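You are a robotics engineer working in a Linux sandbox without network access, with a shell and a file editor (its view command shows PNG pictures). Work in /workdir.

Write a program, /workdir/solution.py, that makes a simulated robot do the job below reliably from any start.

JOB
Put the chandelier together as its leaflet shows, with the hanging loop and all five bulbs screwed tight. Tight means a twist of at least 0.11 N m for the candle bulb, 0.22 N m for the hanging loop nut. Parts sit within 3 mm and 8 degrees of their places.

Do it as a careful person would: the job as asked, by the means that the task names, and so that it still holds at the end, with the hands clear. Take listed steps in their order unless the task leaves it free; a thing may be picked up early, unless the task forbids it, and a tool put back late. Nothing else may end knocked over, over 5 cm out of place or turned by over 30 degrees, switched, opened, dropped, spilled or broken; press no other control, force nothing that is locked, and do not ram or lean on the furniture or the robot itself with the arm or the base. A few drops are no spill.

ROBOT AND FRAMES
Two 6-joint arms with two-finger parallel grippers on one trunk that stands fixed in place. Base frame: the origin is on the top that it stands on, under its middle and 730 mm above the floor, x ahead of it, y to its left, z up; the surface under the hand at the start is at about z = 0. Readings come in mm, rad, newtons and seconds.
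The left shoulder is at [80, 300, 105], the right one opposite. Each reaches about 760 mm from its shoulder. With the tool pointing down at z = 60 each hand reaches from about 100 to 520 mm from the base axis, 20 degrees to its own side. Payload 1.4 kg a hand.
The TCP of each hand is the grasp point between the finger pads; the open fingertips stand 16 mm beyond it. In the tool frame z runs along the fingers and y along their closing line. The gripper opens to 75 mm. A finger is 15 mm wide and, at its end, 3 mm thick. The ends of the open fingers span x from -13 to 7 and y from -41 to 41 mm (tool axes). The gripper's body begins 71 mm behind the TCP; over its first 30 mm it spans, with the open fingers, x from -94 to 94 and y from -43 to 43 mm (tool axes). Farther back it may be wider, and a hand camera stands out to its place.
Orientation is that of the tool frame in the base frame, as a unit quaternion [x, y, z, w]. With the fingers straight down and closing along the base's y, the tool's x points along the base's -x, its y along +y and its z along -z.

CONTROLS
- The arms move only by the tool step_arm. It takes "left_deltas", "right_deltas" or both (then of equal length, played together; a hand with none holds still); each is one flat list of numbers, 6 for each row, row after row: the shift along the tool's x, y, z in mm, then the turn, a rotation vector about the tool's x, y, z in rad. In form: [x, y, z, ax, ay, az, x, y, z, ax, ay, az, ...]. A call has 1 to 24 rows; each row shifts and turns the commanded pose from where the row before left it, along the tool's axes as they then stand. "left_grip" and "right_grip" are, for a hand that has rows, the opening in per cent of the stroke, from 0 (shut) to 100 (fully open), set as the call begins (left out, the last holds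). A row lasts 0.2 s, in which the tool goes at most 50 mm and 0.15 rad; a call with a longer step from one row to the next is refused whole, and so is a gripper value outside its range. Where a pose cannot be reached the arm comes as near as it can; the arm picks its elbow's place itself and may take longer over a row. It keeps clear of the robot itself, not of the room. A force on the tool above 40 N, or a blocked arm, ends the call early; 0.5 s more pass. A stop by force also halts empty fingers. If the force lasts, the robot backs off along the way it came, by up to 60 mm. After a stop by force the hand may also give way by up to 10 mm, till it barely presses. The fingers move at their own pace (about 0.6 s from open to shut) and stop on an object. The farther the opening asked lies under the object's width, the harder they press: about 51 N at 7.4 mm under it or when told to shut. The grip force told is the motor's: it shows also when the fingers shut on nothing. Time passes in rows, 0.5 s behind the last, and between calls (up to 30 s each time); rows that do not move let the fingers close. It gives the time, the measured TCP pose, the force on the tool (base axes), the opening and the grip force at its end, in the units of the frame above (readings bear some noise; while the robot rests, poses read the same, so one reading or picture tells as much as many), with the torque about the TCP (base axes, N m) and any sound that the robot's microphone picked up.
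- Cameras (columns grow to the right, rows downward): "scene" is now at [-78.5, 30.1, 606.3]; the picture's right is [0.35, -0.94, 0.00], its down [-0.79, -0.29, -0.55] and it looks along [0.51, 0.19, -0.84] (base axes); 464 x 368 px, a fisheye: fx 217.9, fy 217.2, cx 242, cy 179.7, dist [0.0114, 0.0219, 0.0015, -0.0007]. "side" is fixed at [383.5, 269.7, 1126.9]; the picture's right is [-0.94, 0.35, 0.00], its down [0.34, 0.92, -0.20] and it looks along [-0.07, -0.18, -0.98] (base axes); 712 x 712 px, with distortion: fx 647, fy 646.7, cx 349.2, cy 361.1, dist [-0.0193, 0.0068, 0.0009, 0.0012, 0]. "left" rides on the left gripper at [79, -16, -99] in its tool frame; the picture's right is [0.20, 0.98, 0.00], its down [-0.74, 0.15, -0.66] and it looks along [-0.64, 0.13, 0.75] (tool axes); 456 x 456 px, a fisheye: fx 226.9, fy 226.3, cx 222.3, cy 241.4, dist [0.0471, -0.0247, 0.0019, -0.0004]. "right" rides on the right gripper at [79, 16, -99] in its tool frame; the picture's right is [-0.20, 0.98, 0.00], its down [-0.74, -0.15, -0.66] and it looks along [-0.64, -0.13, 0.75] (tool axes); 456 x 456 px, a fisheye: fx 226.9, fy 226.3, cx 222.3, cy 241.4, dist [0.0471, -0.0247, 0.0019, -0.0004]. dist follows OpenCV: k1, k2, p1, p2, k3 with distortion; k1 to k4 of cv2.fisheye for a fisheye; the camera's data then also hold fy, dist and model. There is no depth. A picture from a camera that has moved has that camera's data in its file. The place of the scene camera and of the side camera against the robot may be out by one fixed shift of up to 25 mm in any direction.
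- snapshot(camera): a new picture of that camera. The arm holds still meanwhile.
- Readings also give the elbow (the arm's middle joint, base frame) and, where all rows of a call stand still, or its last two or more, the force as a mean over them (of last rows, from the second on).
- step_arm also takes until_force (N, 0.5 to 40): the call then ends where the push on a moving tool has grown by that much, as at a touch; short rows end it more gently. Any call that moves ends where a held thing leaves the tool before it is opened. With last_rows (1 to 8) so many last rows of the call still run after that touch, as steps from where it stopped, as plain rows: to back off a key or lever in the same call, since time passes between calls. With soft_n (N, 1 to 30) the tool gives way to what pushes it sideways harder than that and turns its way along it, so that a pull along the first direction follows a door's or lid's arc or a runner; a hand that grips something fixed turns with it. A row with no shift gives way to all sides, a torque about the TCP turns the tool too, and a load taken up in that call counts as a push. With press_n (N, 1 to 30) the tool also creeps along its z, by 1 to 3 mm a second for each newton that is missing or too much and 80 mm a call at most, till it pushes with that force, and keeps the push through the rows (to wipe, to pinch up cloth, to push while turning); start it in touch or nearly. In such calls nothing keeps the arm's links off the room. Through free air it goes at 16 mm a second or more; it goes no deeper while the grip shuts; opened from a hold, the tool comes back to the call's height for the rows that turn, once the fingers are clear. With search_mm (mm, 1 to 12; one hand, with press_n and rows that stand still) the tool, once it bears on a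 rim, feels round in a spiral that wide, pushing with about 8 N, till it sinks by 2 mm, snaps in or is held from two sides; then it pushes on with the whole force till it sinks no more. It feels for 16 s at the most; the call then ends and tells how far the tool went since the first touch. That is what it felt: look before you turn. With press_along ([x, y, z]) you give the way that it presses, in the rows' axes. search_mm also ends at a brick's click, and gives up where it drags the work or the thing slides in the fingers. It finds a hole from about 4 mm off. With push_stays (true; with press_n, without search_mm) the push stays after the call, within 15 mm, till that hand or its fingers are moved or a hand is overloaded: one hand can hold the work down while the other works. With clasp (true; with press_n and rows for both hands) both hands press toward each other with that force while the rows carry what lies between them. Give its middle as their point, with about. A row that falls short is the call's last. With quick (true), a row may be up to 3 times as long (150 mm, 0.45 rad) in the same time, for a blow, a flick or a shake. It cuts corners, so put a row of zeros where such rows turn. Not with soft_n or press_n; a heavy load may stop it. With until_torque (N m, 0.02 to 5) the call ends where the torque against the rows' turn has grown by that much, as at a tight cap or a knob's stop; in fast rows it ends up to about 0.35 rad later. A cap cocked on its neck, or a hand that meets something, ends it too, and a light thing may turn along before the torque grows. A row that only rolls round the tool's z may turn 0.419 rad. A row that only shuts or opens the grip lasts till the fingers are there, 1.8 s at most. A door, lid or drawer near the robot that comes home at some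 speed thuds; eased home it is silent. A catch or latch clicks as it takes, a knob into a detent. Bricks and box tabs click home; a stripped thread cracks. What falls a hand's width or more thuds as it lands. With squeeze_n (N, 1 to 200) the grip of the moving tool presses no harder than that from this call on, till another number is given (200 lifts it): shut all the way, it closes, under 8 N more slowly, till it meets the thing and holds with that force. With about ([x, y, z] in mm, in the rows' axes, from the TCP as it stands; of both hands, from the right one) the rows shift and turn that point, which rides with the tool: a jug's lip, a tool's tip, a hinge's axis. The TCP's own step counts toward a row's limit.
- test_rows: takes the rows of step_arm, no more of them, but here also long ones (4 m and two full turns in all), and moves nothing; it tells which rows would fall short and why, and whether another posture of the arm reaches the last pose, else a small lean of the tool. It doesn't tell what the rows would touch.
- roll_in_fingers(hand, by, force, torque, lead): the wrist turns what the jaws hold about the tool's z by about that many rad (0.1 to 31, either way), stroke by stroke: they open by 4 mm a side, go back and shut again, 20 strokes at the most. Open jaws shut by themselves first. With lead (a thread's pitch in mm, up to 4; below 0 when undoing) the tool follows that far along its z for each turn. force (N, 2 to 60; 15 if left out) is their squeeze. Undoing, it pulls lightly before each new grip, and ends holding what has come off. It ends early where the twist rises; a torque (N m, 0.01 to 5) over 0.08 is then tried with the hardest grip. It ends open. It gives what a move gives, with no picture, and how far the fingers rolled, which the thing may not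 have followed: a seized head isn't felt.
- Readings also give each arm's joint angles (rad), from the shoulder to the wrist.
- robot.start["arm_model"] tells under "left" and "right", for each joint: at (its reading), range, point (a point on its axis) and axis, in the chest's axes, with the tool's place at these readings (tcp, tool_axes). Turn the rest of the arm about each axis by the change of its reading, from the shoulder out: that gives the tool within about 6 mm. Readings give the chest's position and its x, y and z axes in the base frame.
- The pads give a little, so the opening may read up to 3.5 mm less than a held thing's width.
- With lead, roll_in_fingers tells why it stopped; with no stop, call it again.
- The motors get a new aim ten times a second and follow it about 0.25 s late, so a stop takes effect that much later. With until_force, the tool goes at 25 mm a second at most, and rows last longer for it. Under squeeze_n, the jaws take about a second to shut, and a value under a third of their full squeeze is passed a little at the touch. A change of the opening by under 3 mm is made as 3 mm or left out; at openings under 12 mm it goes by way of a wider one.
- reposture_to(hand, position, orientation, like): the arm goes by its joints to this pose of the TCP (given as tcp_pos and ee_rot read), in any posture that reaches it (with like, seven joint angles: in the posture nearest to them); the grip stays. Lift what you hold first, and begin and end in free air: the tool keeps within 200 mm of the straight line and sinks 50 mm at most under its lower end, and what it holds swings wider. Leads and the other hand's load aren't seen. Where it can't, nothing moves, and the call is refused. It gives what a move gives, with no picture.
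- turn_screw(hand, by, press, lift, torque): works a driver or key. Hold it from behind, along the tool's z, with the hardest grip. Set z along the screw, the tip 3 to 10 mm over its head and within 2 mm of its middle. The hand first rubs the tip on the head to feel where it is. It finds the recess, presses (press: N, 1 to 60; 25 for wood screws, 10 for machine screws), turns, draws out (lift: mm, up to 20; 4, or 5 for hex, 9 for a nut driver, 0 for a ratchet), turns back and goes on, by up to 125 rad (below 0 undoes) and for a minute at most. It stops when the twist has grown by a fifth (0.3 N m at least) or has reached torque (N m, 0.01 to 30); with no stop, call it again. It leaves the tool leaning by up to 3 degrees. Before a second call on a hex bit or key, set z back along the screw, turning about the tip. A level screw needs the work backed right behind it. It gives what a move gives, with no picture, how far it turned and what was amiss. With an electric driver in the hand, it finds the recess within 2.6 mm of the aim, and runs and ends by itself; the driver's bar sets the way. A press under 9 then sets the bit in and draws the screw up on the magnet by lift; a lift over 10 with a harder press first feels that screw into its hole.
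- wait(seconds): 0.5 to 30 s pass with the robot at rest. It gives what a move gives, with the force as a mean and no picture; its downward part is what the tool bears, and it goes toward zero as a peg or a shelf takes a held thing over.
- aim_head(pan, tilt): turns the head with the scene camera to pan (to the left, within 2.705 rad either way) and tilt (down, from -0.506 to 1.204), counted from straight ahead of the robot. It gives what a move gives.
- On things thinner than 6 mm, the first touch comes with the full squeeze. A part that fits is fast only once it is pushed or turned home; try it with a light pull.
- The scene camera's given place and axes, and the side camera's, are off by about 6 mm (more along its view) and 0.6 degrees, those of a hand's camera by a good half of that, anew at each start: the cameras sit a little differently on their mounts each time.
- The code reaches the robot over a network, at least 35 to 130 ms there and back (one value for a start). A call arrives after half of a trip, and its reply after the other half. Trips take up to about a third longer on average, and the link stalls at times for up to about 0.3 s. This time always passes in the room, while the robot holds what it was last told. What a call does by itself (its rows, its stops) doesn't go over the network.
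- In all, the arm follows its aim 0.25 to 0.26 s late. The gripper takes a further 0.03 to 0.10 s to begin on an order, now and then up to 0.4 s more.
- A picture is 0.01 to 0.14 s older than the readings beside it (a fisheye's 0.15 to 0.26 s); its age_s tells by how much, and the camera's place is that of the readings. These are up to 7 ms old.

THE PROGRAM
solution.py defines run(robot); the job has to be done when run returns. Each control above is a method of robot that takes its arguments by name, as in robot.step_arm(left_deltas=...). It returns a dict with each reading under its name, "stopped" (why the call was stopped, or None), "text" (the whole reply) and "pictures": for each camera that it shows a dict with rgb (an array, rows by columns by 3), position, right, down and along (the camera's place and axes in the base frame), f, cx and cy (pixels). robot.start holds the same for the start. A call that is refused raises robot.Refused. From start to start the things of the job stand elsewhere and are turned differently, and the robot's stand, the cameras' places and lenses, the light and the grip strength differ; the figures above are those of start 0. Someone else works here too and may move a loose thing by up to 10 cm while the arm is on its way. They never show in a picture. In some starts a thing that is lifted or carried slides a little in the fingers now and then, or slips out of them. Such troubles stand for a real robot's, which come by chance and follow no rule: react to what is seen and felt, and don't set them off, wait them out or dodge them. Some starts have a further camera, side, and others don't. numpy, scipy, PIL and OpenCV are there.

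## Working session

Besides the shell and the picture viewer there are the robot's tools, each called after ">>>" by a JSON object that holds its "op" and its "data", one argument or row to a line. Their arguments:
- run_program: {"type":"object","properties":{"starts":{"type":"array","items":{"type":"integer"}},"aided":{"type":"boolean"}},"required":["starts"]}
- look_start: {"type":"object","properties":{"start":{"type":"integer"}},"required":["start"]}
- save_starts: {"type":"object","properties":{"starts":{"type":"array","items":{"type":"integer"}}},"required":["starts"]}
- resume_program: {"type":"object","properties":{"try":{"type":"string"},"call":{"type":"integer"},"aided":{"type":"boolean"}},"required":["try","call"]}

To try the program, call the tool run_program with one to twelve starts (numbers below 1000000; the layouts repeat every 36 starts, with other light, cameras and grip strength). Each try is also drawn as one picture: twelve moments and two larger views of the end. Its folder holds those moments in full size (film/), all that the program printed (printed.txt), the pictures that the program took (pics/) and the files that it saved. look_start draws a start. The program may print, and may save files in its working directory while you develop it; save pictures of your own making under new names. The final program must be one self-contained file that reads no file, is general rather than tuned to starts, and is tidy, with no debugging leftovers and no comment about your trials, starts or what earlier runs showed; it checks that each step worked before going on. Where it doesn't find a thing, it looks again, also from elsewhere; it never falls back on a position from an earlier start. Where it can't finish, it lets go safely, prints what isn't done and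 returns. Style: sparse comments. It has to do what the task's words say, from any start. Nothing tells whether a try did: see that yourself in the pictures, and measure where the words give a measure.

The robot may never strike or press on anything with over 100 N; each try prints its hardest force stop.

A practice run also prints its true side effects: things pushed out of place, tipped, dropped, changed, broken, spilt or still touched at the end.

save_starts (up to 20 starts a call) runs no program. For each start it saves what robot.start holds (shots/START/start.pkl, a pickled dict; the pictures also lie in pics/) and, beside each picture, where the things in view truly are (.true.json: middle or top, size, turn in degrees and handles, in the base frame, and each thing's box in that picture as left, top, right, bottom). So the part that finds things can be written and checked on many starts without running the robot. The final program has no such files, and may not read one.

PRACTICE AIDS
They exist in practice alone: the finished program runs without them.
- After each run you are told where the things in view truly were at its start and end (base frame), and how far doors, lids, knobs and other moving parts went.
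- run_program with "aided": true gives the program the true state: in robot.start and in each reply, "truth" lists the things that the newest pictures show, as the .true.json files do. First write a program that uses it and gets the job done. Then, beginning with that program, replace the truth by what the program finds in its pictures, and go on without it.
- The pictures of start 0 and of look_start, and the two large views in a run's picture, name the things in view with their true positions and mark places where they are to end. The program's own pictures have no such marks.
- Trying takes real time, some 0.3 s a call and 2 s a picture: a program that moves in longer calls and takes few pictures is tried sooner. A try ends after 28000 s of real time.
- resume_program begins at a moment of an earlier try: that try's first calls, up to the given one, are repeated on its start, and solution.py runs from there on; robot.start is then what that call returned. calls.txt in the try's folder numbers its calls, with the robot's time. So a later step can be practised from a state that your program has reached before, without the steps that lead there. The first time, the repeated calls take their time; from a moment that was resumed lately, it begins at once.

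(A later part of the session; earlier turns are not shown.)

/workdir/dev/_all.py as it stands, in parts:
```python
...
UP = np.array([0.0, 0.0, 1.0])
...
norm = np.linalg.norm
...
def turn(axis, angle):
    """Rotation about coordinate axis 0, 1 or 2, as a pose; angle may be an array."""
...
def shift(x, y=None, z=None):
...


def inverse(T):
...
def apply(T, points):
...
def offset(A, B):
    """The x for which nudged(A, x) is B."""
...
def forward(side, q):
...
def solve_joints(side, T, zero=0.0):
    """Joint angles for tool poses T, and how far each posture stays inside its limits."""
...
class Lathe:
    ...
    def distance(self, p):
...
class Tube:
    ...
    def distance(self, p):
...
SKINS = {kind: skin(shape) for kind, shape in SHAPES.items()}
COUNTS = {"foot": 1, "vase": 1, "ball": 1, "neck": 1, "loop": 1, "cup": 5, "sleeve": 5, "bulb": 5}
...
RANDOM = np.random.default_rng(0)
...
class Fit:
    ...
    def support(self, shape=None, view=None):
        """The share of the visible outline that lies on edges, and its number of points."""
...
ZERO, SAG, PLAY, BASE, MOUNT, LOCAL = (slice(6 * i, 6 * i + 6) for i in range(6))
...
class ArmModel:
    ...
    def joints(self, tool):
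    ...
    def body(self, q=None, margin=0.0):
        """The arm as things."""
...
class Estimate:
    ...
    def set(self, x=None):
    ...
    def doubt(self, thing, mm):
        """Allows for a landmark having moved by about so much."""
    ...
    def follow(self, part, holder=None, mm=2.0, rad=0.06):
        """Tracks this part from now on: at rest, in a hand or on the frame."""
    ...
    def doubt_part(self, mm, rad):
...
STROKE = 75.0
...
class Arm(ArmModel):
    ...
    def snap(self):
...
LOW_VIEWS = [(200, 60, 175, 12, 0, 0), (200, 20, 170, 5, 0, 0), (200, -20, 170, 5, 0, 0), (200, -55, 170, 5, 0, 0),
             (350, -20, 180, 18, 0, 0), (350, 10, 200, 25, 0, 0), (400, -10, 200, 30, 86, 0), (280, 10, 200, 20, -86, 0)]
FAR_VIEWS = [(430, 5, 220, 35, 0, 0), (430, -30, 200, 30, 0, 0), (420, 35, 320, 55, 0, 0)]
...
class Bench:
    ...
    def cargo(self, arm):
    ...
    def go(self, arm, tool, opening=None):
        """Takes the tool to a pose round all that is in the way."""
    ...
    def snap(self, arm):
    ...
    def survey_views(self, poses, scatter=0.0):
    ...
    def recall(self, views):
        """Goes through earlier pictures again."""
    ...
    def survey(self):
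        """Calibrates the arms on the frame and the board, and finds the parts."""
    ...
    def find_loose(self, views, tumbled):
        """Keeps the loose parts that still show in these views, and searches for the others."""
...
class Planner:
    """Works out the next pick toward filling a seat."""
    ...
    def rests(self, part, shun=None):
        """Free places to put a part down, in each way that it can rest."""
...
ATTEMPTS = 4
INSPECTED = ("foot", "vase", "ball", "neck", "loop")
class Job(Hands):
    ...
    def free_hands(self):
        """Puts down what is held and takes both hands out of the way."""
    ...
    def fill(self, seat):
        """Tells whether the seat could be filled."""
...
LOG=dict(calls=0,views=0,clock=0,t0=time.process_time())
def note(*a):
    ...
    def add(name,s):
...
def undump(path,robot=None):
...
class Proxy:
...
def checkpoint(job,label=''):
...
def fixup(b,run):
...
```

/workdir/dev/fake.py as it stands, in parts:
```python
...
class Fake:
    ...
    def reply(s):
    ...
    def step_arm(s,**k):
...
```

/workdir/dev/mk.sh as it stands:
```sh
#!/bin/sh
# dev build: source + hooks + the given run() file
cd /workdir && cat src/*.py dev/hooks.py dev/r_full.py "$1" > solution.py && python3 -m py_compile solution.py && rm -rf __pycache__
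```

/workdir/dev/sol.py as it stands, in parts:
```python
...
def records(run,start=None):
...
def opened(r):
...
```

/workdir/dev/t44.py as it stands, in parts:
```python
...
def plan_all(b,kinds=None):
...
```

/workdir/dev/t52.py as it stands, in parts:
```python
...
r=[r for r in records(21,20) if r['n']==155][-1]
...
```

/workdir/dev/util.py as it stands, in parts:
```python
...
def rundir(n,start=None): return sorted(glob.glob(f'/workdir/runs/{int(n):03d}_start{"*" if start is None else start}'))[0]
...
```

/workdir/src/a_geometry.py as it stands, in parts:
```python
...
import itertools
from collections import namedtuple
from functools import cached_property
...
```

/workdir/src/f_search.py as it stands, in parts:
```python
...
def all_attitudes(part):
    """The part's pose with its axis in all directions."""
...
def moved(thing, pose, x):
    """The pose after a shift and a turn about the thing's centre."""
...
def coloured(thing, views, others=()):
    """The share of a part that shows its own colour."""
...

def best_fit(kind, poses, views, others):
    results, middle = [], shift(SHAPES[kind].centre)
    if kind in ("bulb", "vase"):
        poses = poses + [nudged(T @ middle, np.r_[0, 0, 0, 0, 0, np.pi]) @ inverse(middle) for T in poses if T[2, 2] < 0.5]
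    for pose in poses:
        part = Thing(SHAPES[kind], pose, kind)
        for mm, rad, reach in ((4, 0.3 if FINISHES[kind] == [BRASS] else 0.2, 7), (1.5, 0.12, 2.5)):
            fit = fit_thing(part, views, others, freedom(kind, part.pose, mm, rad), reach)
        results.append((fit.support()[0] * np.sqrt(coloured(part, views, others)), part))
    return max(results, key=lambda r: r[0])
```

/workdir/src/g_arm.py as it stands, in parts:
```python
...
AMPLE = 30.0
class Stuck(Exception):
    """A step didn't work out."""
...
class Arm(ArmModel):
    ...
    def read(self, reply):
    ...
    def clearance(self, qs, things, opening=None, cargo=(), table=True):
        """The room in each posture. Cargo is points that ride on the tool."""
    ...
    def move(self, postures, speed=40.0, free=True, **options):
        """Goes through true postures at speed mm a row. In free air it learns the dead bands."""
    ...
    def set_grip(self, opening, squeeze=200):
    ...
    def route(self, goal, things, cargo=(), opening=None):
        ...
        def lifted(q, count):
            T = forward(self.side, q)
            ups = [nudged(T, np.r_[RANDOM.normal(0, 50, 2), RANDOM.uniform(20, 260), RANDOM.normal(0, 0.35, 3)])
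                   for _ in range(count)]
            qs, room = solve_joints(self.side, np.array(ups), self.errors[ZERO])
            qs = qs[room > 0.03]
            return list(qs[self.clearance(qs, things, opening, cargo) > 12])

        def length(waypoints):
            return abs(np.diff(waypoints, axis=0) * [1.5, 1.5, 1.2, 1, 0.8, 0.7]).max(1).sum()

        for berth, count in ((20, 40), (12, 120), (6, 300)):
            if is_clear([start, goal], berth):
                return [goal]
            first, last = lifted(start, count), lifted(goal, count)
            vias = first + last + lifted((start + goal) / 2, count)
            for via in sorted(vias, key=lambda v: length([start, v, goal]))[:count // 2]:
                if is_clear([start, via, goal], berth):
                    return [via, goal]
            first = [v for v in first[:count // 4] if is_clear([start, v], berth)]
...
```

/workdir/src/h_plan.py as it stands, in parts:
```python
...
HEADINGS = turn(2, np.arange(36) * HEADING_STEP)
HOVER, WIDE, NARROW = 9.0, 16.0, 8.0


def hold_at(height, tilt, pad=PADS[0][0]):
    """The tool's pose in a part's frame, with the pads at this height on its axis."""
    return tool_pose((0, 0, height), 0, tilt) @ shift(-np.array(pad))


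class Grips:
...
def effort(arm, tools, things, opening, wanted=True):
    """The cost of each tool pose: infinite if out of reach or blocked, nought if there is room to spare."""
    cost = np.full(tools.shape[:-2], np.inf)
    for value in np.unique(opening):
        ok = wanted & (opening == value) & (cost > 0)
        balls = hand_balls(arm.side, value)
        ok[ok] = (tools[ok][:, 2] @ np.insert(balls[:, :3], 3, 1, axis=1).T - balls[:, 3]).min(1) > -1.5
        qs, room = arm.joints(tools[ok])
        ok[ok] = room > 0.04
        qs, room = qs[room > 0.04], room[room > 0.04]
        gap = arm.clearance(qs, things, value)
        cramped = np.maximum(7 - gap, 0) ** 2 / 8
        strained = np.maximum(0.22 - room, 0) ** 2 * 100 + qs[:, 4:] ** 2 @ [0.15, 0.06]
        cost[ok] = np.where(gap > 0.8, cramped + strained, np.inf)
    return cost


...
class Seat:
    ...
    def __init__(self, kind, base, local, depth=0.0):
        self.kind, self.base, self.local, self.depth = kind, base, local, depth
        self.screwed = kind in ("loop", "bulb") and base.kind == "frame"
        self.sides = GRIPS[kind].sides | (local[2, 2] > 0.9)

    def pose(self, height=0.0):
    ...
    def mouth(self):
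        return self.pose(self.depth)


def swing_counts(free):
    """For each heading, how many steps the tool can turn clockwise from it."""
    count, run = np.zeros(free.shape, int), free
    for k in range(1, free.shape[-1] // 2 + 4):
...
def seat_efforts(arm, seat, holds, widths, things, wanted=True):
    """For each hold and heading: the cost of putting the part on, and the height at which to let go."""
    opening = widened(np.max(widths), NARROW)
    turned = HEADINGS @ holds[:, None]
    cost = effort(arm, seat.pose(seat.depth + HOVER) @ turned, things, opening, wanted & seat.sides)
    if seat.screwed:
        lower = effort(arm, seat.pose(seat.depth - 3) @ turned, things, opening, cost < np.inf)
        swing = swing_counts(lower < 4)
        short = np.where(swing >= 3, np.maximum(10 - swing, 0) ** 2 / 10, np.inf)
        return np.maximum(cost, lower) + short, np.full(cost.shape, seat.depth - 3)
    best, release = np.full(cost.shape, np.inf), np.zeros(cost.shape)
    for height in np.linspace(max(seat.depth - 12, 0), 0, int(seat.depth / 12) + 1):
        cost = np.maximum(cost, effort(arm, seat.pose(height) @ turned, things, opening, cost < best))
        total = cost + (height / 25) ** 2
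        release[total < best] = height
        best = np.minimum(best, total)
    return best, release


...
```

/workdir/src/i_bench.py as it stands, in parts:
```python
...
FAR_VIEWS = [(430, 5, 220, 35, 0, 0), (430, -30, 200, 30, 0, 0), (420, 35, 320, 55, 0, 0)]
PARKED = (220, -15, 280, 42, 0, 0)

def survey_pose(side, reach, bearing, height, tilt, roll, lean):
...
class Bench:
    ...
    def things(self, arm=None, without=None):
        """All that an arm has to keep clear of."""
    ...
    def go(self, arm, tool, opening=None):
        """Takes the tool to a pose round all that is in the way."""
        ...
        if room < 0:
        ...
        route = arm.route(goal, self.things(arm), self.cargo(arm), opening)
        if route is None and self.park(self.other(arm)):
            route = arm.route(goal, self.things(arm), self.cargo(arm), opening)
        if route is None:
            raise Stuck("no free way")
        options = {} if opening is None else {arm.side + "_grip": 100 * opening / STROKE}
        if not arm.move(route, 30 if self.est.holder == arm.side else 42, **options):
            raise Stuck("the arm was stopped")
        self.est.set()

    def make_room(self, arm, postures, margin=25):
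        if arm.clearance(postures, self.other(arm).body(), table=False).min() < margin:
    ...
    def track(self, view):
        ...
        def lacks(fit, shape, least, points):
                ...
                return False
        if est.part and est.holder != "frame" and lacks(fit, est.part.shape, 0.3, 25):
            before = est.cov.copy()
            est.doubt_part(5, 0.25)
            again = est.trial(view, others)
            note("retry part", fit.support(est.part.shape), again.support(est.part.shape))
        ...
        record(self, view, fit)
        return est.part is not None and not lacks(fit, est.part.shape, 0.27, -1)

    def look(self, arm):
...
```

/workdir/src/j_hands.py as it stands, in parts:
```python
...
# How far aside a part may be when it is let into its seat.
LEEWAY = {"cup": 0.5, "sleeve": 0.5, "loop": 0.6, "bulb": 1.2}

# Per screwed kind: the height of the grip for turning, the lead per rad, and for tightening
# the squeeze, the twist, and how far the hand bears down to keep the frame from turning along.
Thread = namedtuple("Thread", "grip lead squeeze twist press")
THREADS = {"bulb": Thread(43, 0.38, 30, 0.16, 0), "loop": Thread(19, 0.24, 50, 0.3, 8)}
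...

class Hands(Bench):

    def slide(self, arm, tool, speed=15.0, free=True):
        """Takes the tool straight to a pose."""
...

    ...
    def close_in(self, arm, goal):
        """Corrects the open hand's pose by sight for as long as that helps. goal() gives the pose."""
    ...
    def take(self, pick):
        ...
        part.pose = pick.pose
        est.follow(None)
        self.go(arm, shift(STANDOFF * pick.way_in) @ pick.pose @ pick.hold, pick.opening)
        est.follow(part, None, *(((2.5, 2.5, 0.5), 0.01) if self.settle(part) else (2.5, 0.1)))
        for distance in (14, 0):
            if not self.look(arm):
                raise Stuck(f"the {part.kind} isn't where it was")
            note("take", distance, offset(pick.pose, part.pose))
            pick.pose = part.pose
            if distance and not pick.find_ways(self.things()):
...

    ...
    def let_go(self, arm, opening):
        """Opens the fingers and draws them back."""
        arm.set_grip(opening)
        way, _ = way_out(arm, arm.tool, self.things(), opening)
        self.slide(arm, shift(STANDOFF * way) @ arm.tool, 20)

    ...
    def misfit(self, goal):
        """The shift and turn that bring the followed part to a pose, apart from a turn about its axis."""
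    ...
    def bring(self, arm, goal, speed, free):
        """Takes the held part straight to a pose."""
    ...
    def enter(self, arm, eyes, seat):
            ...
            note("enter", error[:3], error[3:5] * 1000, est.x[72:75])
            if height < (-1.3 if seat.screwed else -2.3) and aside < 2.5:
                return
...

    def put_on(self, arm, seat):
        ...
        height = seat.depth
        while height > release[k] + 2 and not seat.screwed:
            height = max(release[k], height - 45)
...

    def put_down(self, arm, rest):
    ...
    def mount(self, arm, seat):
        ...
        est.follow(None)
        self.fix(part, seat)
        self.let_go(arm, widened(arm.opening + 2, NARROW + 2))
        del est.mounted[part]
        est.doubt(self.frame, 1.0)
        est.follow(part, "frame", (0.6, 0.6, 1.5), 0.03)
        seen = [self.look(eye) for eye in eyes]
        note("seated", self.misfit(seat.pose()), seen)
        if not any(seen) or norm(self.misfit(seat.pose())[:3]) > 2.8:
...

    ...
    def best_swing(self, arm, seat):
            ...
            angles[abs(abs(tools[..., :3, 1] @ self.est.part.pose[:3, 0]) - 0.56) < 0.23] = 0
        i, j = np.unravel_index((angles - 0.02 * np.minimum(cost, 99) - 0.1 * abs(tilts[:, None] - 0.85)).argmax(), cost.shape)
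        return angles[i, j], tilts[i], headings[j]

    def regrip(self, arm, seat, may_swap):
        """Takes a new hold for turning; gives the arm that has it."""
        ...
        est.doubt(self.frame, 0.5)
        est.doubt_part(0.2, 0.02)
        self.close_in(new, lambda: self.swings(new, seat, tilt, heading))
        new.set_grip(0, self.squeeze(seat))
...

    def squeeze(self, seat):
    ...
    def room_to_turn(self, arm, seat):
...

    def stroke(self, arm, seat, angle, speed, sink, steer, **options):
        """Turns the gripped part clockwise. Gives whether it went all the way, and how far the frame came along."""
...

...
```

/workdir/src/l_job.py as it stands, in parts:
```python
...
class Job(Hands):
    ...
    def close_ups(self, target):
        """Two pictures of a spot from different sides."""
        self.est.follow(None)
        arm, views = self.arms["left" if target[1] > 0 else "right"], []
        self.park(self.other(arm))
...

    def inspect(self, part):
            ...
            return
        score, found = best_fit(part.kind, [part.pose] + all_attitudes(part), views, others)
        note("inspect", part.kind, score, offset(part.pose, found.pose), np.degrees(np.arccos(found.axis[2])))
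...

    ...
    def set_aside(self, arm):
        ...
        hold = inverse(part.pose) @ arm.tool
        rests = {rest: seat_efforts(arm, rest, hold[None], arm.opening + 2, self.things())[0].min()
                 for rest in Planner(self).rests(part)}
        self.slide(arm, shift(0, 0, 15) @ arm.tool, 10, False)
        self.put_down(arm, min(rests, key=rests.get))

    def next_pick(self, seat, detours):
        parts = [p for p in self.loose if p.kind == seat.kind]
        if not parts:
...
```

View /workdir/view/a.png

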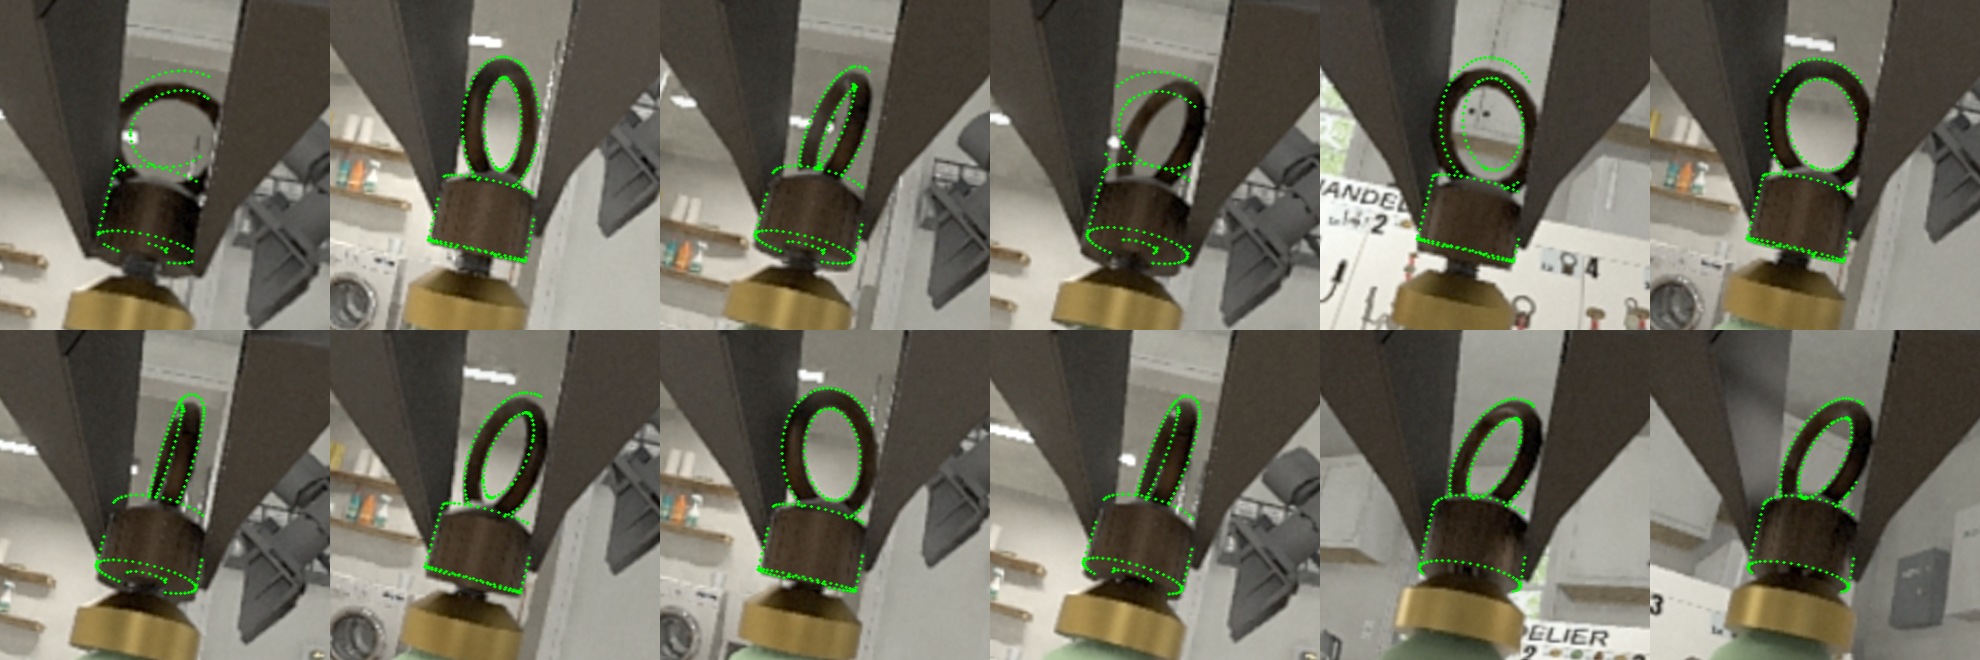

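```bash
cd /workdir && for s in 14 16 19; do echo == $s; grep -n -B7 -A3 -E "dragged (4|5)\." runs/021_start$s/log.txt | cut -c1-170; done
```

```text
== 14
142-[359 486s] regrip right [125.  70. 110.]
143-[368 500s] grasp error [ 0.45 -2.27  4.08  0.   -0.01 -0.  ]
144-[370 501s] grasp error [-0.97 -0.39  7.24  0.03 -0.01  0.01]
145-[372 502s] grasp error [-0.8  -0.03  7.58  0.03 -0.01  0.01]
146-[374 504s] grasp error [-0.84 -0.04  7.66  0.03 -0.01  0.01]
147-[376 506s] width 27.60
148-[378 511s] retry 0 (0.37 418) (0.68 443) (0.41 314) (0.21 321)
149:[378 511s] stroke True 126/124 height 1.47 dragged 4.26 False [-0.22  0.1 ] [400.34  92.22  -0.04] 0.09 25.60
150-[378 511s] regrip right [105.  65.  95.]
151-[381 518s] grasp error [-0.5  -1.81  4.72  0.01  0.01  0.01]
152-[383 520s] retry 0 (0.42 358) (0.62 324) (0.43 327) (0.40 324)
== 16
135-[393 621s] grasp error [0.7  0.46 0.2  0.   0.   0.  ]
136-[394 623s] width 25.20
137-[396 629s] stroke True 132/133 height 2.44 dragged 0.00 True [-0.33  0.06] [409.46  62.94   0.59] 0.09 24.80
138-[396 629s] regrip left [125.  65. 350.]
139-[399 635s] grasp error [ 0.51 -0.26 -1.46 -0.    0.    0.  ]
140-[401 636s] grasp error [ 1.   -1.59 -1.19 -0.01  0.   -0.  ]
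141-[402 638s] width 25.20
142:[404 643s] stroke True 125/124 height 2.01 dragged 4.37 True [-0.46 -0.01] [404.17  61.64   0.51] 0.09 25.20
143-[404 643s] regrip left [105.  55. 335.]
144-[407 649s] grasp error [ 0.43 -1.01  0.15 -0.   -0.    0.01]
145-[408 651s] width 25.50
== 19
189-[485 782s] stroke True 18/18 height -0.29 dragged -0.08 True [-0.24 -0.07] [387.1   96.67   0.63] 0.12 25.20
190-[485 782s] regrip right [120.  65.  75.]
191-[489 789s] grasp error [-0.19  3.31  0.27  0.01 -0.01 -0.  ]
192-[491 791s] grasp error [-1.23  0.18 10.55 -0.01 -0.03 -0.01]
193-[493 792s] grasp error [ 2.23  0.35 -2.21 -0.02 -0.02 -0.02]
194-[495 794s] grasp error [-0.72  2.18  1.79  0.01 -0.01 -0.  ]
195-[496 795s] width 28.60
196:[498 800s] stroke True 16/19 height 0.00 dragged 5.13 True [-0.14 -0.06] [383.35 103.65   0.54] 0.11 25.80
197-[503 810s] checkpoint END cpu 107
```

```bash
cd /workdir && awk '$1>=357 && $1<=383' runs/021_start14/moves.txt | cut -c1-260; echo; awk '$1>=484 && $1<=498' runs/021_start19/moves.txt | cut -c1-260; echo;  awk '$1>=395 && $1<=404' runs/021_start16/moves.txt | cut -c1-260; echo; awk '$1>=279 && $1<=306' runs/021_start17/moves.txt | cut -c1-260
```

```text
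 358 r v13 c| q  1.13  0.75 -0.83 -0.42 -1.16 -1.01 | go   550    50  -100    95 -2324 -2004 | miss   -10    16   -21     5   -22     8 | lag    17    18     2    18    -3   -26 | band  7 10 19 23 23 18 | mm [ 6.2 -3.4  0.9] [1.6, -12.2, 0.1]
 362 r v20 F| q  1.14  0.72 -0.93 -0.28 -1.18 -1.02 | go     3   -45   -78   130    -2    -8 | miss     6    18   -48    42   -11   -20 | lag     4   -42    19    -5   -12     0 | band  7 10 19 23 23 18 | mm [-2.1 -0.1  4.3] [1.4, -0.1, -3.2]
 363 r v42 F| q  0.50  0.76 -0.92 -0.16  1.21  1.21 | go  -649    20    57    79  2398  2249 | miss    -2    -2    26   -16     4    -2 | lag    -7    37     1    28    21    19 | band  7 12 17 21 23 18 | mm [ 0.9 -0.2 -5.2] [-6.1, 1.0, -1.2]
 365 r v15 F| q  0.55  0.77 -0.88 -0.32  1.19  1.09 | go    52     9    14  -144   -18  -116 | miss     2   -12    18   -34    -1   -26 | lag     7    43    -4    -3   -22    -6 | band  7 12 14 22 23 18 | mm [0.8 1.5 1.9] [0.4, -2.1, 3.3]
 367 r v15 F| q  0.57  0.78 -0.87 -0.39  1.18  1.04 | go    21    22   -11   -39   -12   -30 | miss     3     6     3    -3     3    -2 | lag     7    38   -16   -19   -25   -15 | band  7 14 14 20 23 16 | mm [-1.   1.8 -3.4] [-9.4, -5.3, -3.5]
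 369 r v12 c| q  0.58  0.78 -0.89 -0.37  1.16  1.03 | go     0     0   -28    27   -21     0 | miss    -1     2    22   -16    -3    -2 | lag     7    36   -42    36   -21   -10 | band  7 13 15 20 23 15 | mm [ 1.7  0.2 -7.1] [-8.4, -3.3, -3.6]
 371 r v12 c| q  0.58  0.78 -0.90 -0.37  1.16  1.03 | go     0     0   -28    20     0     0 | miss     0     0    28   -19    -1     0 | lag     7    36   -51    47   -21   -10 | band  7 13 15 20 23 15 | mm [ 0.9  0.6 -7.5] [-6.2, -2.7, -3.6]
 373 r v12 c| q  0.58  0.78 -0.90 -0.37  1.16  1.03 | go     0     0   -29    19     0     0 | miss     0     1    29   -20    -0     1 | lag     7    36   -52    48   -21   -10 | band  7 13 15 20 23 15 | mm [ 1.   0.7 -7.8] [-7.5, -3.3, -3.9]
 375 r v12 c| q  0.58  0.78 -0.90 -0.36  1.16  1.04 | go     1     0   -30    22     0    10 | miss    -2     1     5    -3    -2     2 | lag    10    36   -27    31   -19    13 | band  7 13 15 20 23 15 | mm [ 1.2 -0.6 -1.8] [-3.2, -1.3, -0.9]
 377 r v13 c| q  1.12  0.74 -0.83 -0.39 -1.12 -1.05 | go   546   -55    91   -46 -2258 -2083 | miss    -6   -13    21    -2   -26   -41 | lag    13    51   -36    22    -0    21 | band  7 13 15 20 23 15 | mm [ 3.2 -5.5  3.2] [-3.5, -16.1, -5.7]
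 380 r v13 F| q  0.63  0.42 -0.28 -1.00  0.86  0.56 | go  -501  -317   528  -607  1990  1655 | miss    -1    -5    23   -19    -1    -4 | lag    -7    37   -28    29    24    18 | band  7 13 15 20 23 15 | mm [-0.2 -0.6 -4. ] [-9.2, -3.8, -4.5]
 382 r v12 c| q  0.61  0.42 -0.27 -1.01  0.89  0.56 | go   -12     0    -5     0    38    -9 | miss    -1     3   -10    13    -4    -2 | lag    -8    34   -15    15    27   -14 | band  7 14 17 22 23 16 | mm [ 0.4 -0.7  0.2] [-9.9, -4.4, -4.2]

 484 r v 3 c| q  1.13  0.62 -0.65 -0.51 -1.03 -1.03 | go    48   283  -461   542  -247  -449 | miss     1   -10    -4   -10    -2    23 | lag     7    44   -20    35   -19   -34 | band  6 11 24 24 21 12 | mm [-0.   0.1  7.2] [-0.7, -11.5, 0.1]
 488 r v13 F| q  0.61  0.71 -0.83 -0.36  1.09  1.02 | go  -516   100  -181   146  2123  2041 | miss    -5    25   -49    45    -1    17 | lag    -3    19    14    -7    21     4 | band  6 11 24 24 21 12 | mm [ 2.2 -2.1 -0.4] [0.8, 1.2, 1.9]
 490 r v12 c| q  0.61  0.73 -0.86 -0.34  1.12  1.04 | go     0     0    14   -24    24     0 | miss    -2     2    35   -24    -3    -4 | lag    -1    21   -13     1    24     9 | band  6  8 22 22 21 10 | mm [  2.2  -0.1 -10.4] [5.6, 1.5, 3.3]
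 492 r v12 c| q  0.61  0.73 -0.86 -0.34  1.12  1.03 | go     0     0   -37    24     7     4 | miss     3     4   -14    24     2    16 | lag    -3    18    -8     0    20    -2 | band  6  8 22 22 21 10 | mm [-2.6 -0.1  1. ] [-9.1, -2.8, -5.1]
 494 r v12 c| q  0.61  0.74 -0.88 -0.33  1.09  1.04 | go     6     0    -9     0   -40    -7 | miss    -4     1     6     1     3    -3 | lag    10    19   -27     2   -24    -8 | band  6  8 22 22 21 10 | mm [ 0.8 -1.6 -1.8] [-1.1, -1.3, -0.3]
 497 r v 3 c| q  0.65  0.37 -0.19 -1.06  0.85  0.53 | go    42  -372   689  -744  -238  -517 | miss     7   -14    -3    -2    12    72 | lag     3   -14    24   -20   -33   -82 | band  6  8 22 22 21 10 | mm [-2.   2.5  8.6] [6.6, 2.7, 3.5]

 395 l v13 c| q -0.24  0.45 -0.37 -0.25 -1.22 -1.34 | go   686   -16    45   -62 -2413 -2758 | miss     2    -5     7   -11     3    17 | lag     8    28   -21    31   -23   -37 | band  8  3 14 19 20 19 | mm [0.2 0.8 0.2] [-8.7, -3.3, -0.1]
 398 l v13 F| q -0.89  0.27 -0.16 -0.59  1.05  1.02 | go  -652  -172   202  -329  2267  2344 | miss    -2    -5     7    -6     3    -5 | lag    -8    23   -18    23    19    21 | band  8  3 14 19 20 19 | mm [-0.7  0.4  0.4] [-2.3, 8.9, -5.8]
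 400 l v12 c| q -0.89  0.27 -0.16 -0.59  1.05  1.02 | go     0     4     0     0     0     2 | miss     1    -5     6    -4     1    -2 | lag    -8    26   -18    18    17    22 | band  8  4 15 20 20 20 | mm [-0.2  1.2  0.6] [-2.2, 9.2, -4.1]
 403 l v13 c| q -0.26  0.45 -0.40 -0.22 -1.15 -1.39 | go   644   172  -244   365 -2221 -2384 | miss    -8    -7     6    22     8   -17 | lag    16    30   -22     1   -28    -4 | band  8  4 15 20 20 20 | mm [-6.1 -0.9 -0.6] [-13.2, -4.2, -2.5]

 279 r v13 c| q  1.20  0.76 -0.95 -0.18 -1.14 -1.15 | go   502   569  -978  1089 -1848 -1515 | miss    -2    -3    -2    -9     3    20 | lag    10    35   -16    35   -22   -38 | band  7  8 18 25 19 18 | mm [ 0.8 -0.1  2.2] [-0.7, -12.7, -6.4]
 283 r v13 F| q  0.61  0.71 -0.85 -0.31  1.19  1.09 | go  -584   -46   104  -125  2344  2228 | miss    -4    24   -55    26     3     0 | lag    -6    18    27    11    18    18 | band  7  8 18 25 19 18 | mm [3.5 0.3 3.7] [-9.9, -2.6, -3.9]
 285 r v12 c| q  0.61  0.74 -0.89 -0.26  1.21  1.12 | go     0     0    22    13    13    27 | miss     0    -4    -5   -11    -0   -10 | lag    -6    15    29    34    19    27 | band  7  6 15 23 19 18 | mm [0.8 0.8 3.9] [3.0, 2.0, 2.4]
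 287 r v12 c| q  0.61  0.74 -0.89 -0.26  1.21  1.12 | go     0     0    13     7     0    14 | miss     0    -6    -2    -5     0    -6 | lag    -6    16    26    33    17    32 | band  7  6 15 23 19 18 | mm [-0.2  0.1  3.6] [0.4, 2.0, 1.4]
 289 r v12 c| q  0.61  0.74 -0.90 -0.26  1.21  1.13 | go     0     0    12     0     0    14 | miss     0    -8     3     3     1     3 | lag    -6    18    20    23    15    23 | band  7  6 15 23 19 18 | mm [-1.5 -0.8  2.6] [-10.8, -1.5, -4.8]
 291 r v12 c| q  0.61  0.74 -0.89 -0.25  1.22  1.15 | go     0     0    12     0     0    12 | miss     1    -4    -9    10    -2     6 | lag    -6    18    32     0    15    13 | band  7  6 15 23 19 18 | mm [-1.3 -0.6  3.6] [-10.9, -2.2, -6.0]
 293 r v13 c| q  1.19  0.69 -0.82 -0.32 -1.20 -1.06 | go   592   -50    84   -67 -2432 -2224 | miss   -11   -28    47   -99    -4    32 | lag    19    56   -63   123   -16   -49 | band  7  6 15 23 19 18 | mm [7.7 2.9 5.2] [3.7, -10.4, 0.3]
 297 r v13 F| q  0.62  0.68 -0.84 -0.37  1.07  0.98 | go  -555    28   -78    53  2284  2005 | miss    10   -60   129   -74    -1   -13 | lag   -12    29   -15    23    19    18 | band  7  6 15 23 19 18 | mm [-8.7 -0.4 -6.4] [-11.8, -3.3, -6.3]
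 299 r v12 c| q  0.62  0.63 -0.74 -0.44  1.07  0.98 | go   -10     0   -19     0     0    18 | miss     2     6   -20    11     0    -0 | lag   -14    20     4     7    17    18 | band  9  6 15 23 19 18 | mm [-0.3  0.8  2.7] [-11.6, -3.2, -5.5]
 301 r v12 c| q  0.62  0.64 -0.77 -0.42  1.06  0.98 | go     0     0     0     0   -12     2 | miss    -1    -2     3     4     0     6 | lag   -12    18    14    -2   -19    12 | band  9  6 15 23 19 18 | mm [-0.3 -0.9 -0.5] [-4.9, -1.9, -1.2]
 303 r v12 c| q  0.62  0.64 -0.76 -0.43  1.07  0.98 | go     0     0    15   -13     6   -14 | miss    -1    -2    -3     4    -0     4 | lag   -12    18    22   -27    20   -22 | band  9  6 15 23 19 18 | mm [-0.1 -0.6  1.6] [0.8, -0.1, 2.4]
 305 r v12 c| q  0.62  0.64 -0.76 -0.43  1.07  0.98 | go     0     0    10    -9     0     0 | miss    -0     1    16   -15     0    -5 | lag   -12    15     8   -15    17   -19 | band  9  6 15 23 19 18 | mm [ 1.1  0.6 -4.1] [3.5, 1.8, 3.4]
```

```bash
cd /workdir && python3 - <<'EOF'
def sub(path,*pairs):
    s=open(path).read()
    for a,b in pairs:
        assert s.count(a)==1,(path,a,s.count(a))
        s=s.replace(a,b)
    open(path,'w').write(s)
open('dev/ed.py','w').write('''def sub(path,*pairs):
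    path='/workdir/src/'+path+'.py' if '/' not in path else path
    s=open(path).read()
    for a,b in pairs:
        assert s.count(a)==1,(path,a,s.count(a))
        s=s.replace(a,b)
    open(path,'w').write(s)
''')
sub('src/g_arm.py',
("""            qs, room = solve_joints(self.side, np.array(ups), self.errors[ZERO])
""","""            raised = q + RANDOM.normal((0, -0.5, 0.2, 0, 0, 0), 0.3, (count, 6)) * RANDOM.uniform(0.2, 1.2, (count, 1))
            tools = RANDOM.permutation([*ups, *forward(self.side, raised)])
            qs, room = solve_joints(self.side, tools, self.errors[ZERO])
"""),
("((20, 40), (12, 120), (6, 300))","((20, 40), (12, 100), (6, 240))"))
sub('src/h_plan.py',
("""HOVER, WIDE, NARROW = 9.0, 16.0, 8.0
""","""HOVER, WIDE, NARROW = 9.0, 16.0, 8.0

# Per screwed kind: how far above home its thread takes and tightening may begin, and its lead per rad.
# Then the height of the grip for turning; and for tightening the squeeze, how far the hand bears down to
# keep the frame from turning along, and the moment to be read, which includes the joints' friction.
Thread = namedtuple("Thread", "start near lead grip squeeze press tight")
THREADS = {"bulb": Thread(7.6, 1.2, 0.38, 43, 30, 0, 0.38), "loop": Thread(6, 0.7, 0.24, 19, 50, 8, 0.52)}
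"""),
("""        strained = np.maximum(0.22 - room, 0) ** 2 * 100 + qs[:, 4:] ** 2 @ [0.15, 0.06]
""","""        strained = np.maximum(0.22 - room, 0) ** 2 * 100 + qs[:, 4:] ** 2 @ [0.15, 0.06]
        strained += np.maximum(-0.6 - qs[:, 2], 0) ** 2 * 25
"""),
("""        lower = effort(arm, seat.pose(seat.depth - 3) @ turned, things, opening, cost < np.inf)
""","""        start = THREADS[seat.kind].start
        lower = effort(arm, seat.pose(start) @ turned, things, opening, cost < np.inf)
"""),
("np.full(cost.shape, seat.depth - 3)","np.full(cost.shape, start)"),
("""self.screwed = kind in ("loop", "bulb") and""","self.screwed = kind in THREADS and"))
sub('src/i_bench.py',
("PARKED = (220, -15, 280, 42, 0, 0)","PARKED = [(220, -15, 280, 42, 0, 0), (220, -70, 280, 42, 0, 0)]"),
("""        if route is None and self.park(self.other(arm)):""","""        if route is None and self.park(self.other(arm), goal):"""),
("""            raise Stuck("the arm was stopped")
""","""            raise Stuck(arm.reply["stopped"] or "the arm fell short")
"""),
("""            self.park(self.other(arm))

    @staticmethod
    def parking(arm):
        return arm.joints(survey_pose(arm.side, *PARKED))[0]

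    def park(self, arm):
        \"\"\"Tells whether the arm moved.\"\"\"
        goal = self.parking(arm)
""","""            self.park(self.other(arm), postures)

    @staticmethod
    def parking(arm, spot=PARKED[0]):
        return arm.joints(survey_pose(arm.side, *spot))[0]

    def park(self, arm, coming=()):
        \"\"\"Takes an arm away from the other one and from the postures that this is coming to. Tells whether it moved.\"\"\"
        other, goal = self.other(arm), self.parking(arm)
        if other.clearance(np.append(other.posture, coming), arm.body(goal), table=False).min() < AMPLE:
            goal = self.parking(arm, PARKED[1])
"""),
("""        if est.part and est.holder != "frame" and lacks(fit, est.part.shape, 0.3, 25):
            before = est.cov.copy()
            est.doubt_part(5, 0.25)
""","""        if est.part and lacks(fit, est.part.shape, 0.36 if est.part.kind == "loop" else 0.3, 25):
            before = est.cov.copy()
            est.doubt_part(*(((0.2, 0.2, 2), (0.01, 0.01, 0.35)) if est.holder == "frame" else (5, 0.25)))
"""),
("""        return est.part is not None and not lacks(fit, est.part.shape, 0.27, -1)
""","""        share = fit.support(est.part.shape)[0] if est.part else 0
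        return share > 0.27 or share > 0.17 and coloured(est.part, [view], others) > 0.55
"""))
sub('src/f_search.py',
("""def best_fit(kind, poses, views, others):
""","""def resting(part, things):
    \"\"\"Nearly one if a part neither sinks into these things or the table, nor hovers over them.\"\"\"
    points = apply(part.pose, SKINS[part.kind])
    gap = min(points[:, 2].min(), *(t.distance(points).min() for t in things))
    return 1 / (1 + (max(abs(gap) - 2, 0) / (4 if gap < 0 else 10)) ** 2)


def best_fit(kind, poses, views, others, supported=False):
"""),
("""        results.append((fit.support()[0] * np.sqrt(coloured(part, views, others)), part))
""","""        score = fit.support()[0] * np.sqrt(coloured(part, views, others))
        results.append((score * resting(part, others) if supported else score, part))
"""))
sub('src/l_job.py',
("[part.pose] + all_attitudes(part), views, others)","[part.pose] + all_attitudes(part), views, others, True)"),
("""        rests = {rest: seat_efforts(arm, rest, hold[None], arm.opening + 2, self.things())[0].min()
                 for rest in Planner(self).rests(part)}
        self.slide(arm, shift(0, 0, 15) @ arm.tool, 10, False)
        self.put_down(arm, min(rests, key=rests.get))
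""","""        rests = {rest: seat_efforts(arm, rest, hold[None], arm.opening + 2, self.things())[0].min()
                 for rest in Planner(self).rests(part)}
        seat = self.engaged(part)
        if seat:
            self.bring(arm, seat.pose(seat.depth + HOVER), 10, False)
        self.put_down(arm, min(rests, key=rests.get))
"""))
s=open('src/j_hands.py').read()
a=s.index("# Per screwed kind"); b=s.index("\n\nclass Hands")
s=s[:a].rstrip()+"\n"+s[b:]
a=s.index("    def stroke(")
s=s[:a]+'''    def thread_on(self, seat, turned):
        """Reckons where the followed part is on its thread after a turn."""
        part, thread, height = self.est.part, THREADS[seat.kind], self.height(seat)
        height = min(max(height - thread.lead * turned, min(height, 0)), thread.start)
        part.pose = seat.pose(height) @ turn(2, seat.spin(part) - turned)
        self.est.follow(part, "frame", (0.25, 0.25, 0.4), (0.012, 0.012, 0.15))

    def stroke(self, arm, seat, angle, speed, sink, steer=0, **options):
        """Turns the gripped part clockwise. Gives the moment read at the end, or None if it was stopped."""
        start, before, axis = arm.tool, self.frame.pose, seat.pose()
        share = np.linspace(0, 1, int(angle / 0.12) + 2)[1:]
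        drift = np.outer(share, steer - THREADS[seat.kind].lead * angle * UP) - sink * UP
        tools = shift(drift) @ axis @ turn(2, -angle * share) @ inverse(axis) @ start
        done = arm.move(arm.joints(tools)[0], speed, False, **options)
        turned = -offset(start, arm.tool)[5]
        self.thread_on(seat, turned)
        self.est.doubt(self.frame, 3.0)
        seen = self.look(arm)
        note("stroke", done, "%.0f/%.0f" % (np.degrees(turned), np.degrees(angle)), "height", self.height(seat), "dragged",
             -np.degrees(offset(before, self.frame.pose)[5]), seen, self.misfit(seat.pose())[:2], self.est.x[72:75], arm.reply[arm.side + "_moment"][2], arm.opening)
        return arm.reply[arm.side + "_moment"][2] if done else None

    def screw(self, arm, seat):
        """Turns the followed part home and tightens it. arm holds it, if any does."""
        est, thread = self.est, THREADS[seat.kind]
        self.thread_on(seat, 0)
        if arm:
            self.park(self.other(arm))
        if self.stand is None:
            self.stand = self.frame.pose
        first, total, moment, slips = self.height(seat), 0.0, 0.0, 0
        while slips < 3 and (moment or 0) < thread.tight:
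            room = self.room_to_turn(arm, seat) if arm and arm.opening > 15 else 0
            if room < 0.25:
                arm = self.regrip(arm, seat, arm is None or total > 2.5)
                room = max(self.room_to_turn(arm, seat), 0.25)
            height, counted, stood = self.height(seat), first - thread.lead * total, self.frame.pose
            if counted < height - 5:
                raise Stuck("the thread doesn't take")
            free = (np.clip(counted, height - 1.5, height) - thread.near) / thread.lead
            if free > 0.3 and moment is not None and moment < RESISTING:
                # The soft arm drags the frame about, so each stroke leans back toward where it stood.
                angle, strayed = min(room, free), offset(self.stand @ seat.local, seat.pose())[:3]
                steer = -strayed * angle / max(4, norm(strayed) / 2.5)
                moment = self.stroke(arm, seat, angle, 13, 0.5 if total else 1.5, steer, until_torque=0.45)
            else:
                if arm.squeeze < self.squeeze(seat):
                    arm.set_grip(0, self.squeeze(seat))
                angle = min(room, 0.22 if (moment or 0) > RESISTING else 0.33)
                moment = self.stroke(arm, seat, angle, 3, thread.press + 8 * slips)
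                slips += (moment or 0) > RESISTING and offset(self.frame.pose, stood)[5] > 0.05
            total += angle
        if self.height(seat) > 2.8:
            raise Stuck("it jams on its thread")
        self.fix(est.part, seat)
        self.let_go(arm, 54)
'''
open('src/j_hands.py','w').write(s)
sub('src/j_hands.py',
("""LEEWAY = {"cup": 0.5, "sleeve": 0.5, "loop": 0.6, "bulb": 1.2}
""","""LEEWAY = {"cup": 0.5, "sleeve": 0.5, "loop": 0.6, "bulb": 1.2}

# A moment that the joints' friction alone doesn't give, in N m.
RESISTING = 0.28
"""),
("""            raise Stuck("the arm was stopped")
""","""            raise Stuck(arm.reply["stopped"] or "the arm fell short")
"""),
("(-1.3 if seat.screwed else -2.3)","""(-1.3 if seat.kind == "bulb" else -2.3)"""),
("while height > release[k] + 2 and not seat.screwed:","while height > release[k] + 4:"),
("""        est.follow(None)
        self.fix(part, seat)
        self.let_go(arm, widened""","""        self.fix(part, seat)
        self.let_go(arm, widened"""),
("""        est.follow(None)
        self.fix(part, seat)

    def fix(self, part, seat):
        local = inverse(seat.pose()) @ part.pose
        self.est.mounted[part] = seat.local @ turn(2, np.arctan2(local[1, 0], local[0, 0]))
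        self.est.set()
""","""        self.fix(part, seat)

    def fix(self, part, seat):
        self.est.follow(None)
        self.est.mounted[part] = seat.local @ turn(2, seat.spin(part))
        self.est.set()
"""),
("(angles - 0.02 * np.minimum(cost, 99)","(angles - 0.12 * np.minimum(cost, 99)"),
("""            arm.set_grip(opening)
            now =""","""            arm.set_grip(opening)
            self.thread_on(seat, 0)
            now ="""),
("""        est.doubt_part(0.2, 0.02)
        self.close_in(new""","""        self.close_in(new"""))
sub('src/h_plan.py',
("""        return self.pose(self.depth)
""","""        return self.pose(self.depth)

    def spin(self, part):
        local = inverse(self.pose()) @ part.pose
        return np.arctan2(local[1, 0], local[0, 0])
"""))
sub('src/l_job.py',("""        self.est.follow(None)
        self.fix(part, seat)""","        self.fix(part, seat)"))
EOF
```

```text
(no output)
```

```bash
cd /workdir && python3 - <<'EOF'
import sys; sys.path.insert(0,'dev')
from ed import sub
sub('l_job',
("""        seat = self.engaged(part)
        if seat:
            self.bring(arm, seat.pose(seat.depth + HOVER), 10, False)
        self.put_down(arm, min(rests, key=rests.get))
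""","""        points = apply(part.pose, SKINS[part.kind])
        if lift := next((h for h in range(0, 150, 10) if self.frame.distance(points + h * UP).min() > 5), 0):
            self.slide(arm, shift(0, 0, lift) @ arm.tool, 10, False)
        if not rests:
            raise Stuck("no place to put it down")
        self.put_down(arm, min(rests, key=rests.get))

    def leave(self):
        \"\"\"Frees the hands; if that fails, lowers what is held as far as it goes and lets go there.\"\"\"
        try:
            self.free_hands()
        except Stuck:
            for arm in filter(self.holds, self.arms.values()):
                qs, room = arm.joints(shift(0, 0, -np.arange(0, 400, 4)) @ arm.tool)
                free = (room > 0) & (arm.clearance(qs, self.things(arm), cargo=self.cargo(arm)) > 2)
                arm.move(qs[:max(free.argmin(), 1)], 15, False)
            self.est.follow(None)
            for arm in self.arms.values():
                arm.set_grip(STROKE)
                self.park(arm)
"""),
("ATTEMPTS = 4","ATTEMPTS = 5"))
sub('i_bench',
("""                    self.go(arm, tool, STROKE)
                    yield self.snap(arm)
""","""                    with suppress(Stuck):
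                        self.go(arm, tool, STROKE)
                        yield self.snap(arm)
"""),
("""        self.find_loose(views, False)
        return views
""","""        self.find_loose(views, False)
        if len(self.loose) < sum(COUNTS.values()):
            self.take_stock(False)

    def take_stock(self, tumbled):
        \"\"\"Looks over the work top anew for the parts that aren't on the frame.\"\"\"
        self.est.follow(None)
        views = list(self.survey_views(LOW_VIEWS + FAR_VIEWS, 1.0))
        self.recall(views)
        self.find_loose(views, tumbled)
"""))
sub('l_job',
('''    def take_stock(self):
        """Looks over the work top anew for the parts that aren't on the frame."""
        self.est.follow(None)
        views = list(self.survey_views(LOW_VIEWS + FAR_VIEWS, 1.0))
        self.recall(views)
        self.find_loose(views, True)

''',''),("self.take_stock()","self.take_stock(True)"))
sub('a_geometry',("from functools","from contextlib import suppress\nfrom functools"))
sub('g_arm',("""            reply = self.robot.step_arm(**{self.side + "_deltas": np.concatenate(rows).tolist()}, **options)
""","""            try:
                reply = self.robot.step_arm(**{self.side + "_deltas": np.concatenate(rows).tolist()}, **options)
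            except self.robot.Refused as refusal:
                raise Stuck(refusal) from None
"""))
EOF
cat > src/m_run.py <<'EOF'


def run(robot):
    job = Job(robot)
    job.survey()
    seats = job.seats()
    while seats and job.fill(seats[0]):
        seats.pop(0)
    job.leave()
    if seats:
        print("Not done:", ", ".join(f"{count} x {kind}" for kind, count in Counter(s.kind for s in seats).items()))
    else:
        print("The chandelier is put together.")
EOF
sed -i 's/from collections import namedtuple/from collections import Counter, namedtuple/' src/a_geometry.py
cat > dev/r_full.py <<'EOF'
def work(b,first=0,only=None,limit=1e9):
    dead=set()
    for k,seat in enumerate(b.order):
        if k<first or only and k not in only or (seat.kind in INSPECTED and 'column' in dead) or k>=10 and k%5 in dead: continue
        if LOG['clock']>limit: break
        b.at=k; checkpoint(b,'SEAT %d %s'%(k,seat.kind))
        if not b.fill(seat):
            note('FAILED',k,seat.kind); dead.add('column' if seat.kind in INSPECTED else k%5)
            b.leave()
            if len(dead)>1: break
    b.leave(); checkpoint(b,'END')
def guarded(robot,f):
    import traceback
    robot=Proxy(robot); LOG['save']=True
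    try: f(robot)
    except Exception:
        traceback.print_exc(file=sys.stdout,limit=-3); note('CRASH',traceback.format_exc())
def fresh(robot):
    b=Job(robot); b.survey(); b.order=b.seats(); note('found',{k:n for k in COUNTS if (n:=sum(p.kind==k for p in b.loose))!=COUNTS[k]}); return b
EOF
cat > dev/r_a.py <<'EOF'
def run(robot):
    global ATTEMPTS; ATTEMPTS=3
    guarded(robot,lambda r: work(fresh(r)))
EOF
sh dev/mk.sh dev/r_a.py; cd dev; python3 t52.py | tail -3 | cut -c1-200; cat > t54.py <<'EOF'
from rep import *
b=fixup(undump(rundir(21,15)+'/ck_54.pkl'),'021')
p=[t for t in b.loose if t.kind=='foot'][0]
V=[opened(r) for r in records(21,15) if r['n'] in (56,58)]
s,f=best_fit('foot',[p.pose]+all_attitudes(p),V,b.things(without=p),True); print(s,f.centre,f.axis,resting(f,b.things(without=p)))
p.pose=f.pose
import t44; t44.plan_all(b)
EOF
python3 t54.py
```

```text
None 3.006873846054077
[array([-1.36,  0.71, -0.19, -1.63,  1.05,  0.31]), array([-0.56,  0.01, -0.35, -0.55,  0.01,  0.03]), array([-0.56,  0.13, -0.33, -0.45,  0.03,  0.07])] 1.1214473247528076
[array([-1.39,  0.84, -0.65, -0.52,  0.24,  0.32]), array([-0.82,  0.22, -0.58, -0.41,  0.37, -0.03]), array([-0.56,  0.13, -0.33, -0.45,  0.03,  0.07])] 1.1446516513824463
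0.31269324245878616 [ 536.04 -179.98   11.34] [-0.38  0.01 -0.92] 0.676591028378262
fo touch touch touch FAIL  (4s) | va l 1.2 t-45 (1s) | ba r 0.5 t-53 (1s) | ne l 6.4 t-30 (1s) | lo r 5.8 t-90 (4s) | cu l 0.3 t-38 (1s) | cu l 0.3 t-23 (1s) | cu l 0.3 t-30 (1s) | cu l 0.3 t-23 (1s) | cu l 0.3 t-23 (1s) | sl l 0.5 t-38 (3s) | sl l 0.5 t-23 (2s) | sl r 0.5 t-38 (2s) | sl l 0.9 t-68 (2s) | sl l 1.7 t-68 (2s) | bu r 4.4 t-60 (1s) | bu l 1.4 t-45 (1s) | bu r 0.3 t-45 (1s) | bu r 3.2 t-98 (1s) | bu r>bulbH 4.1 t60 r 0.1 t-45 (20s) | 
```

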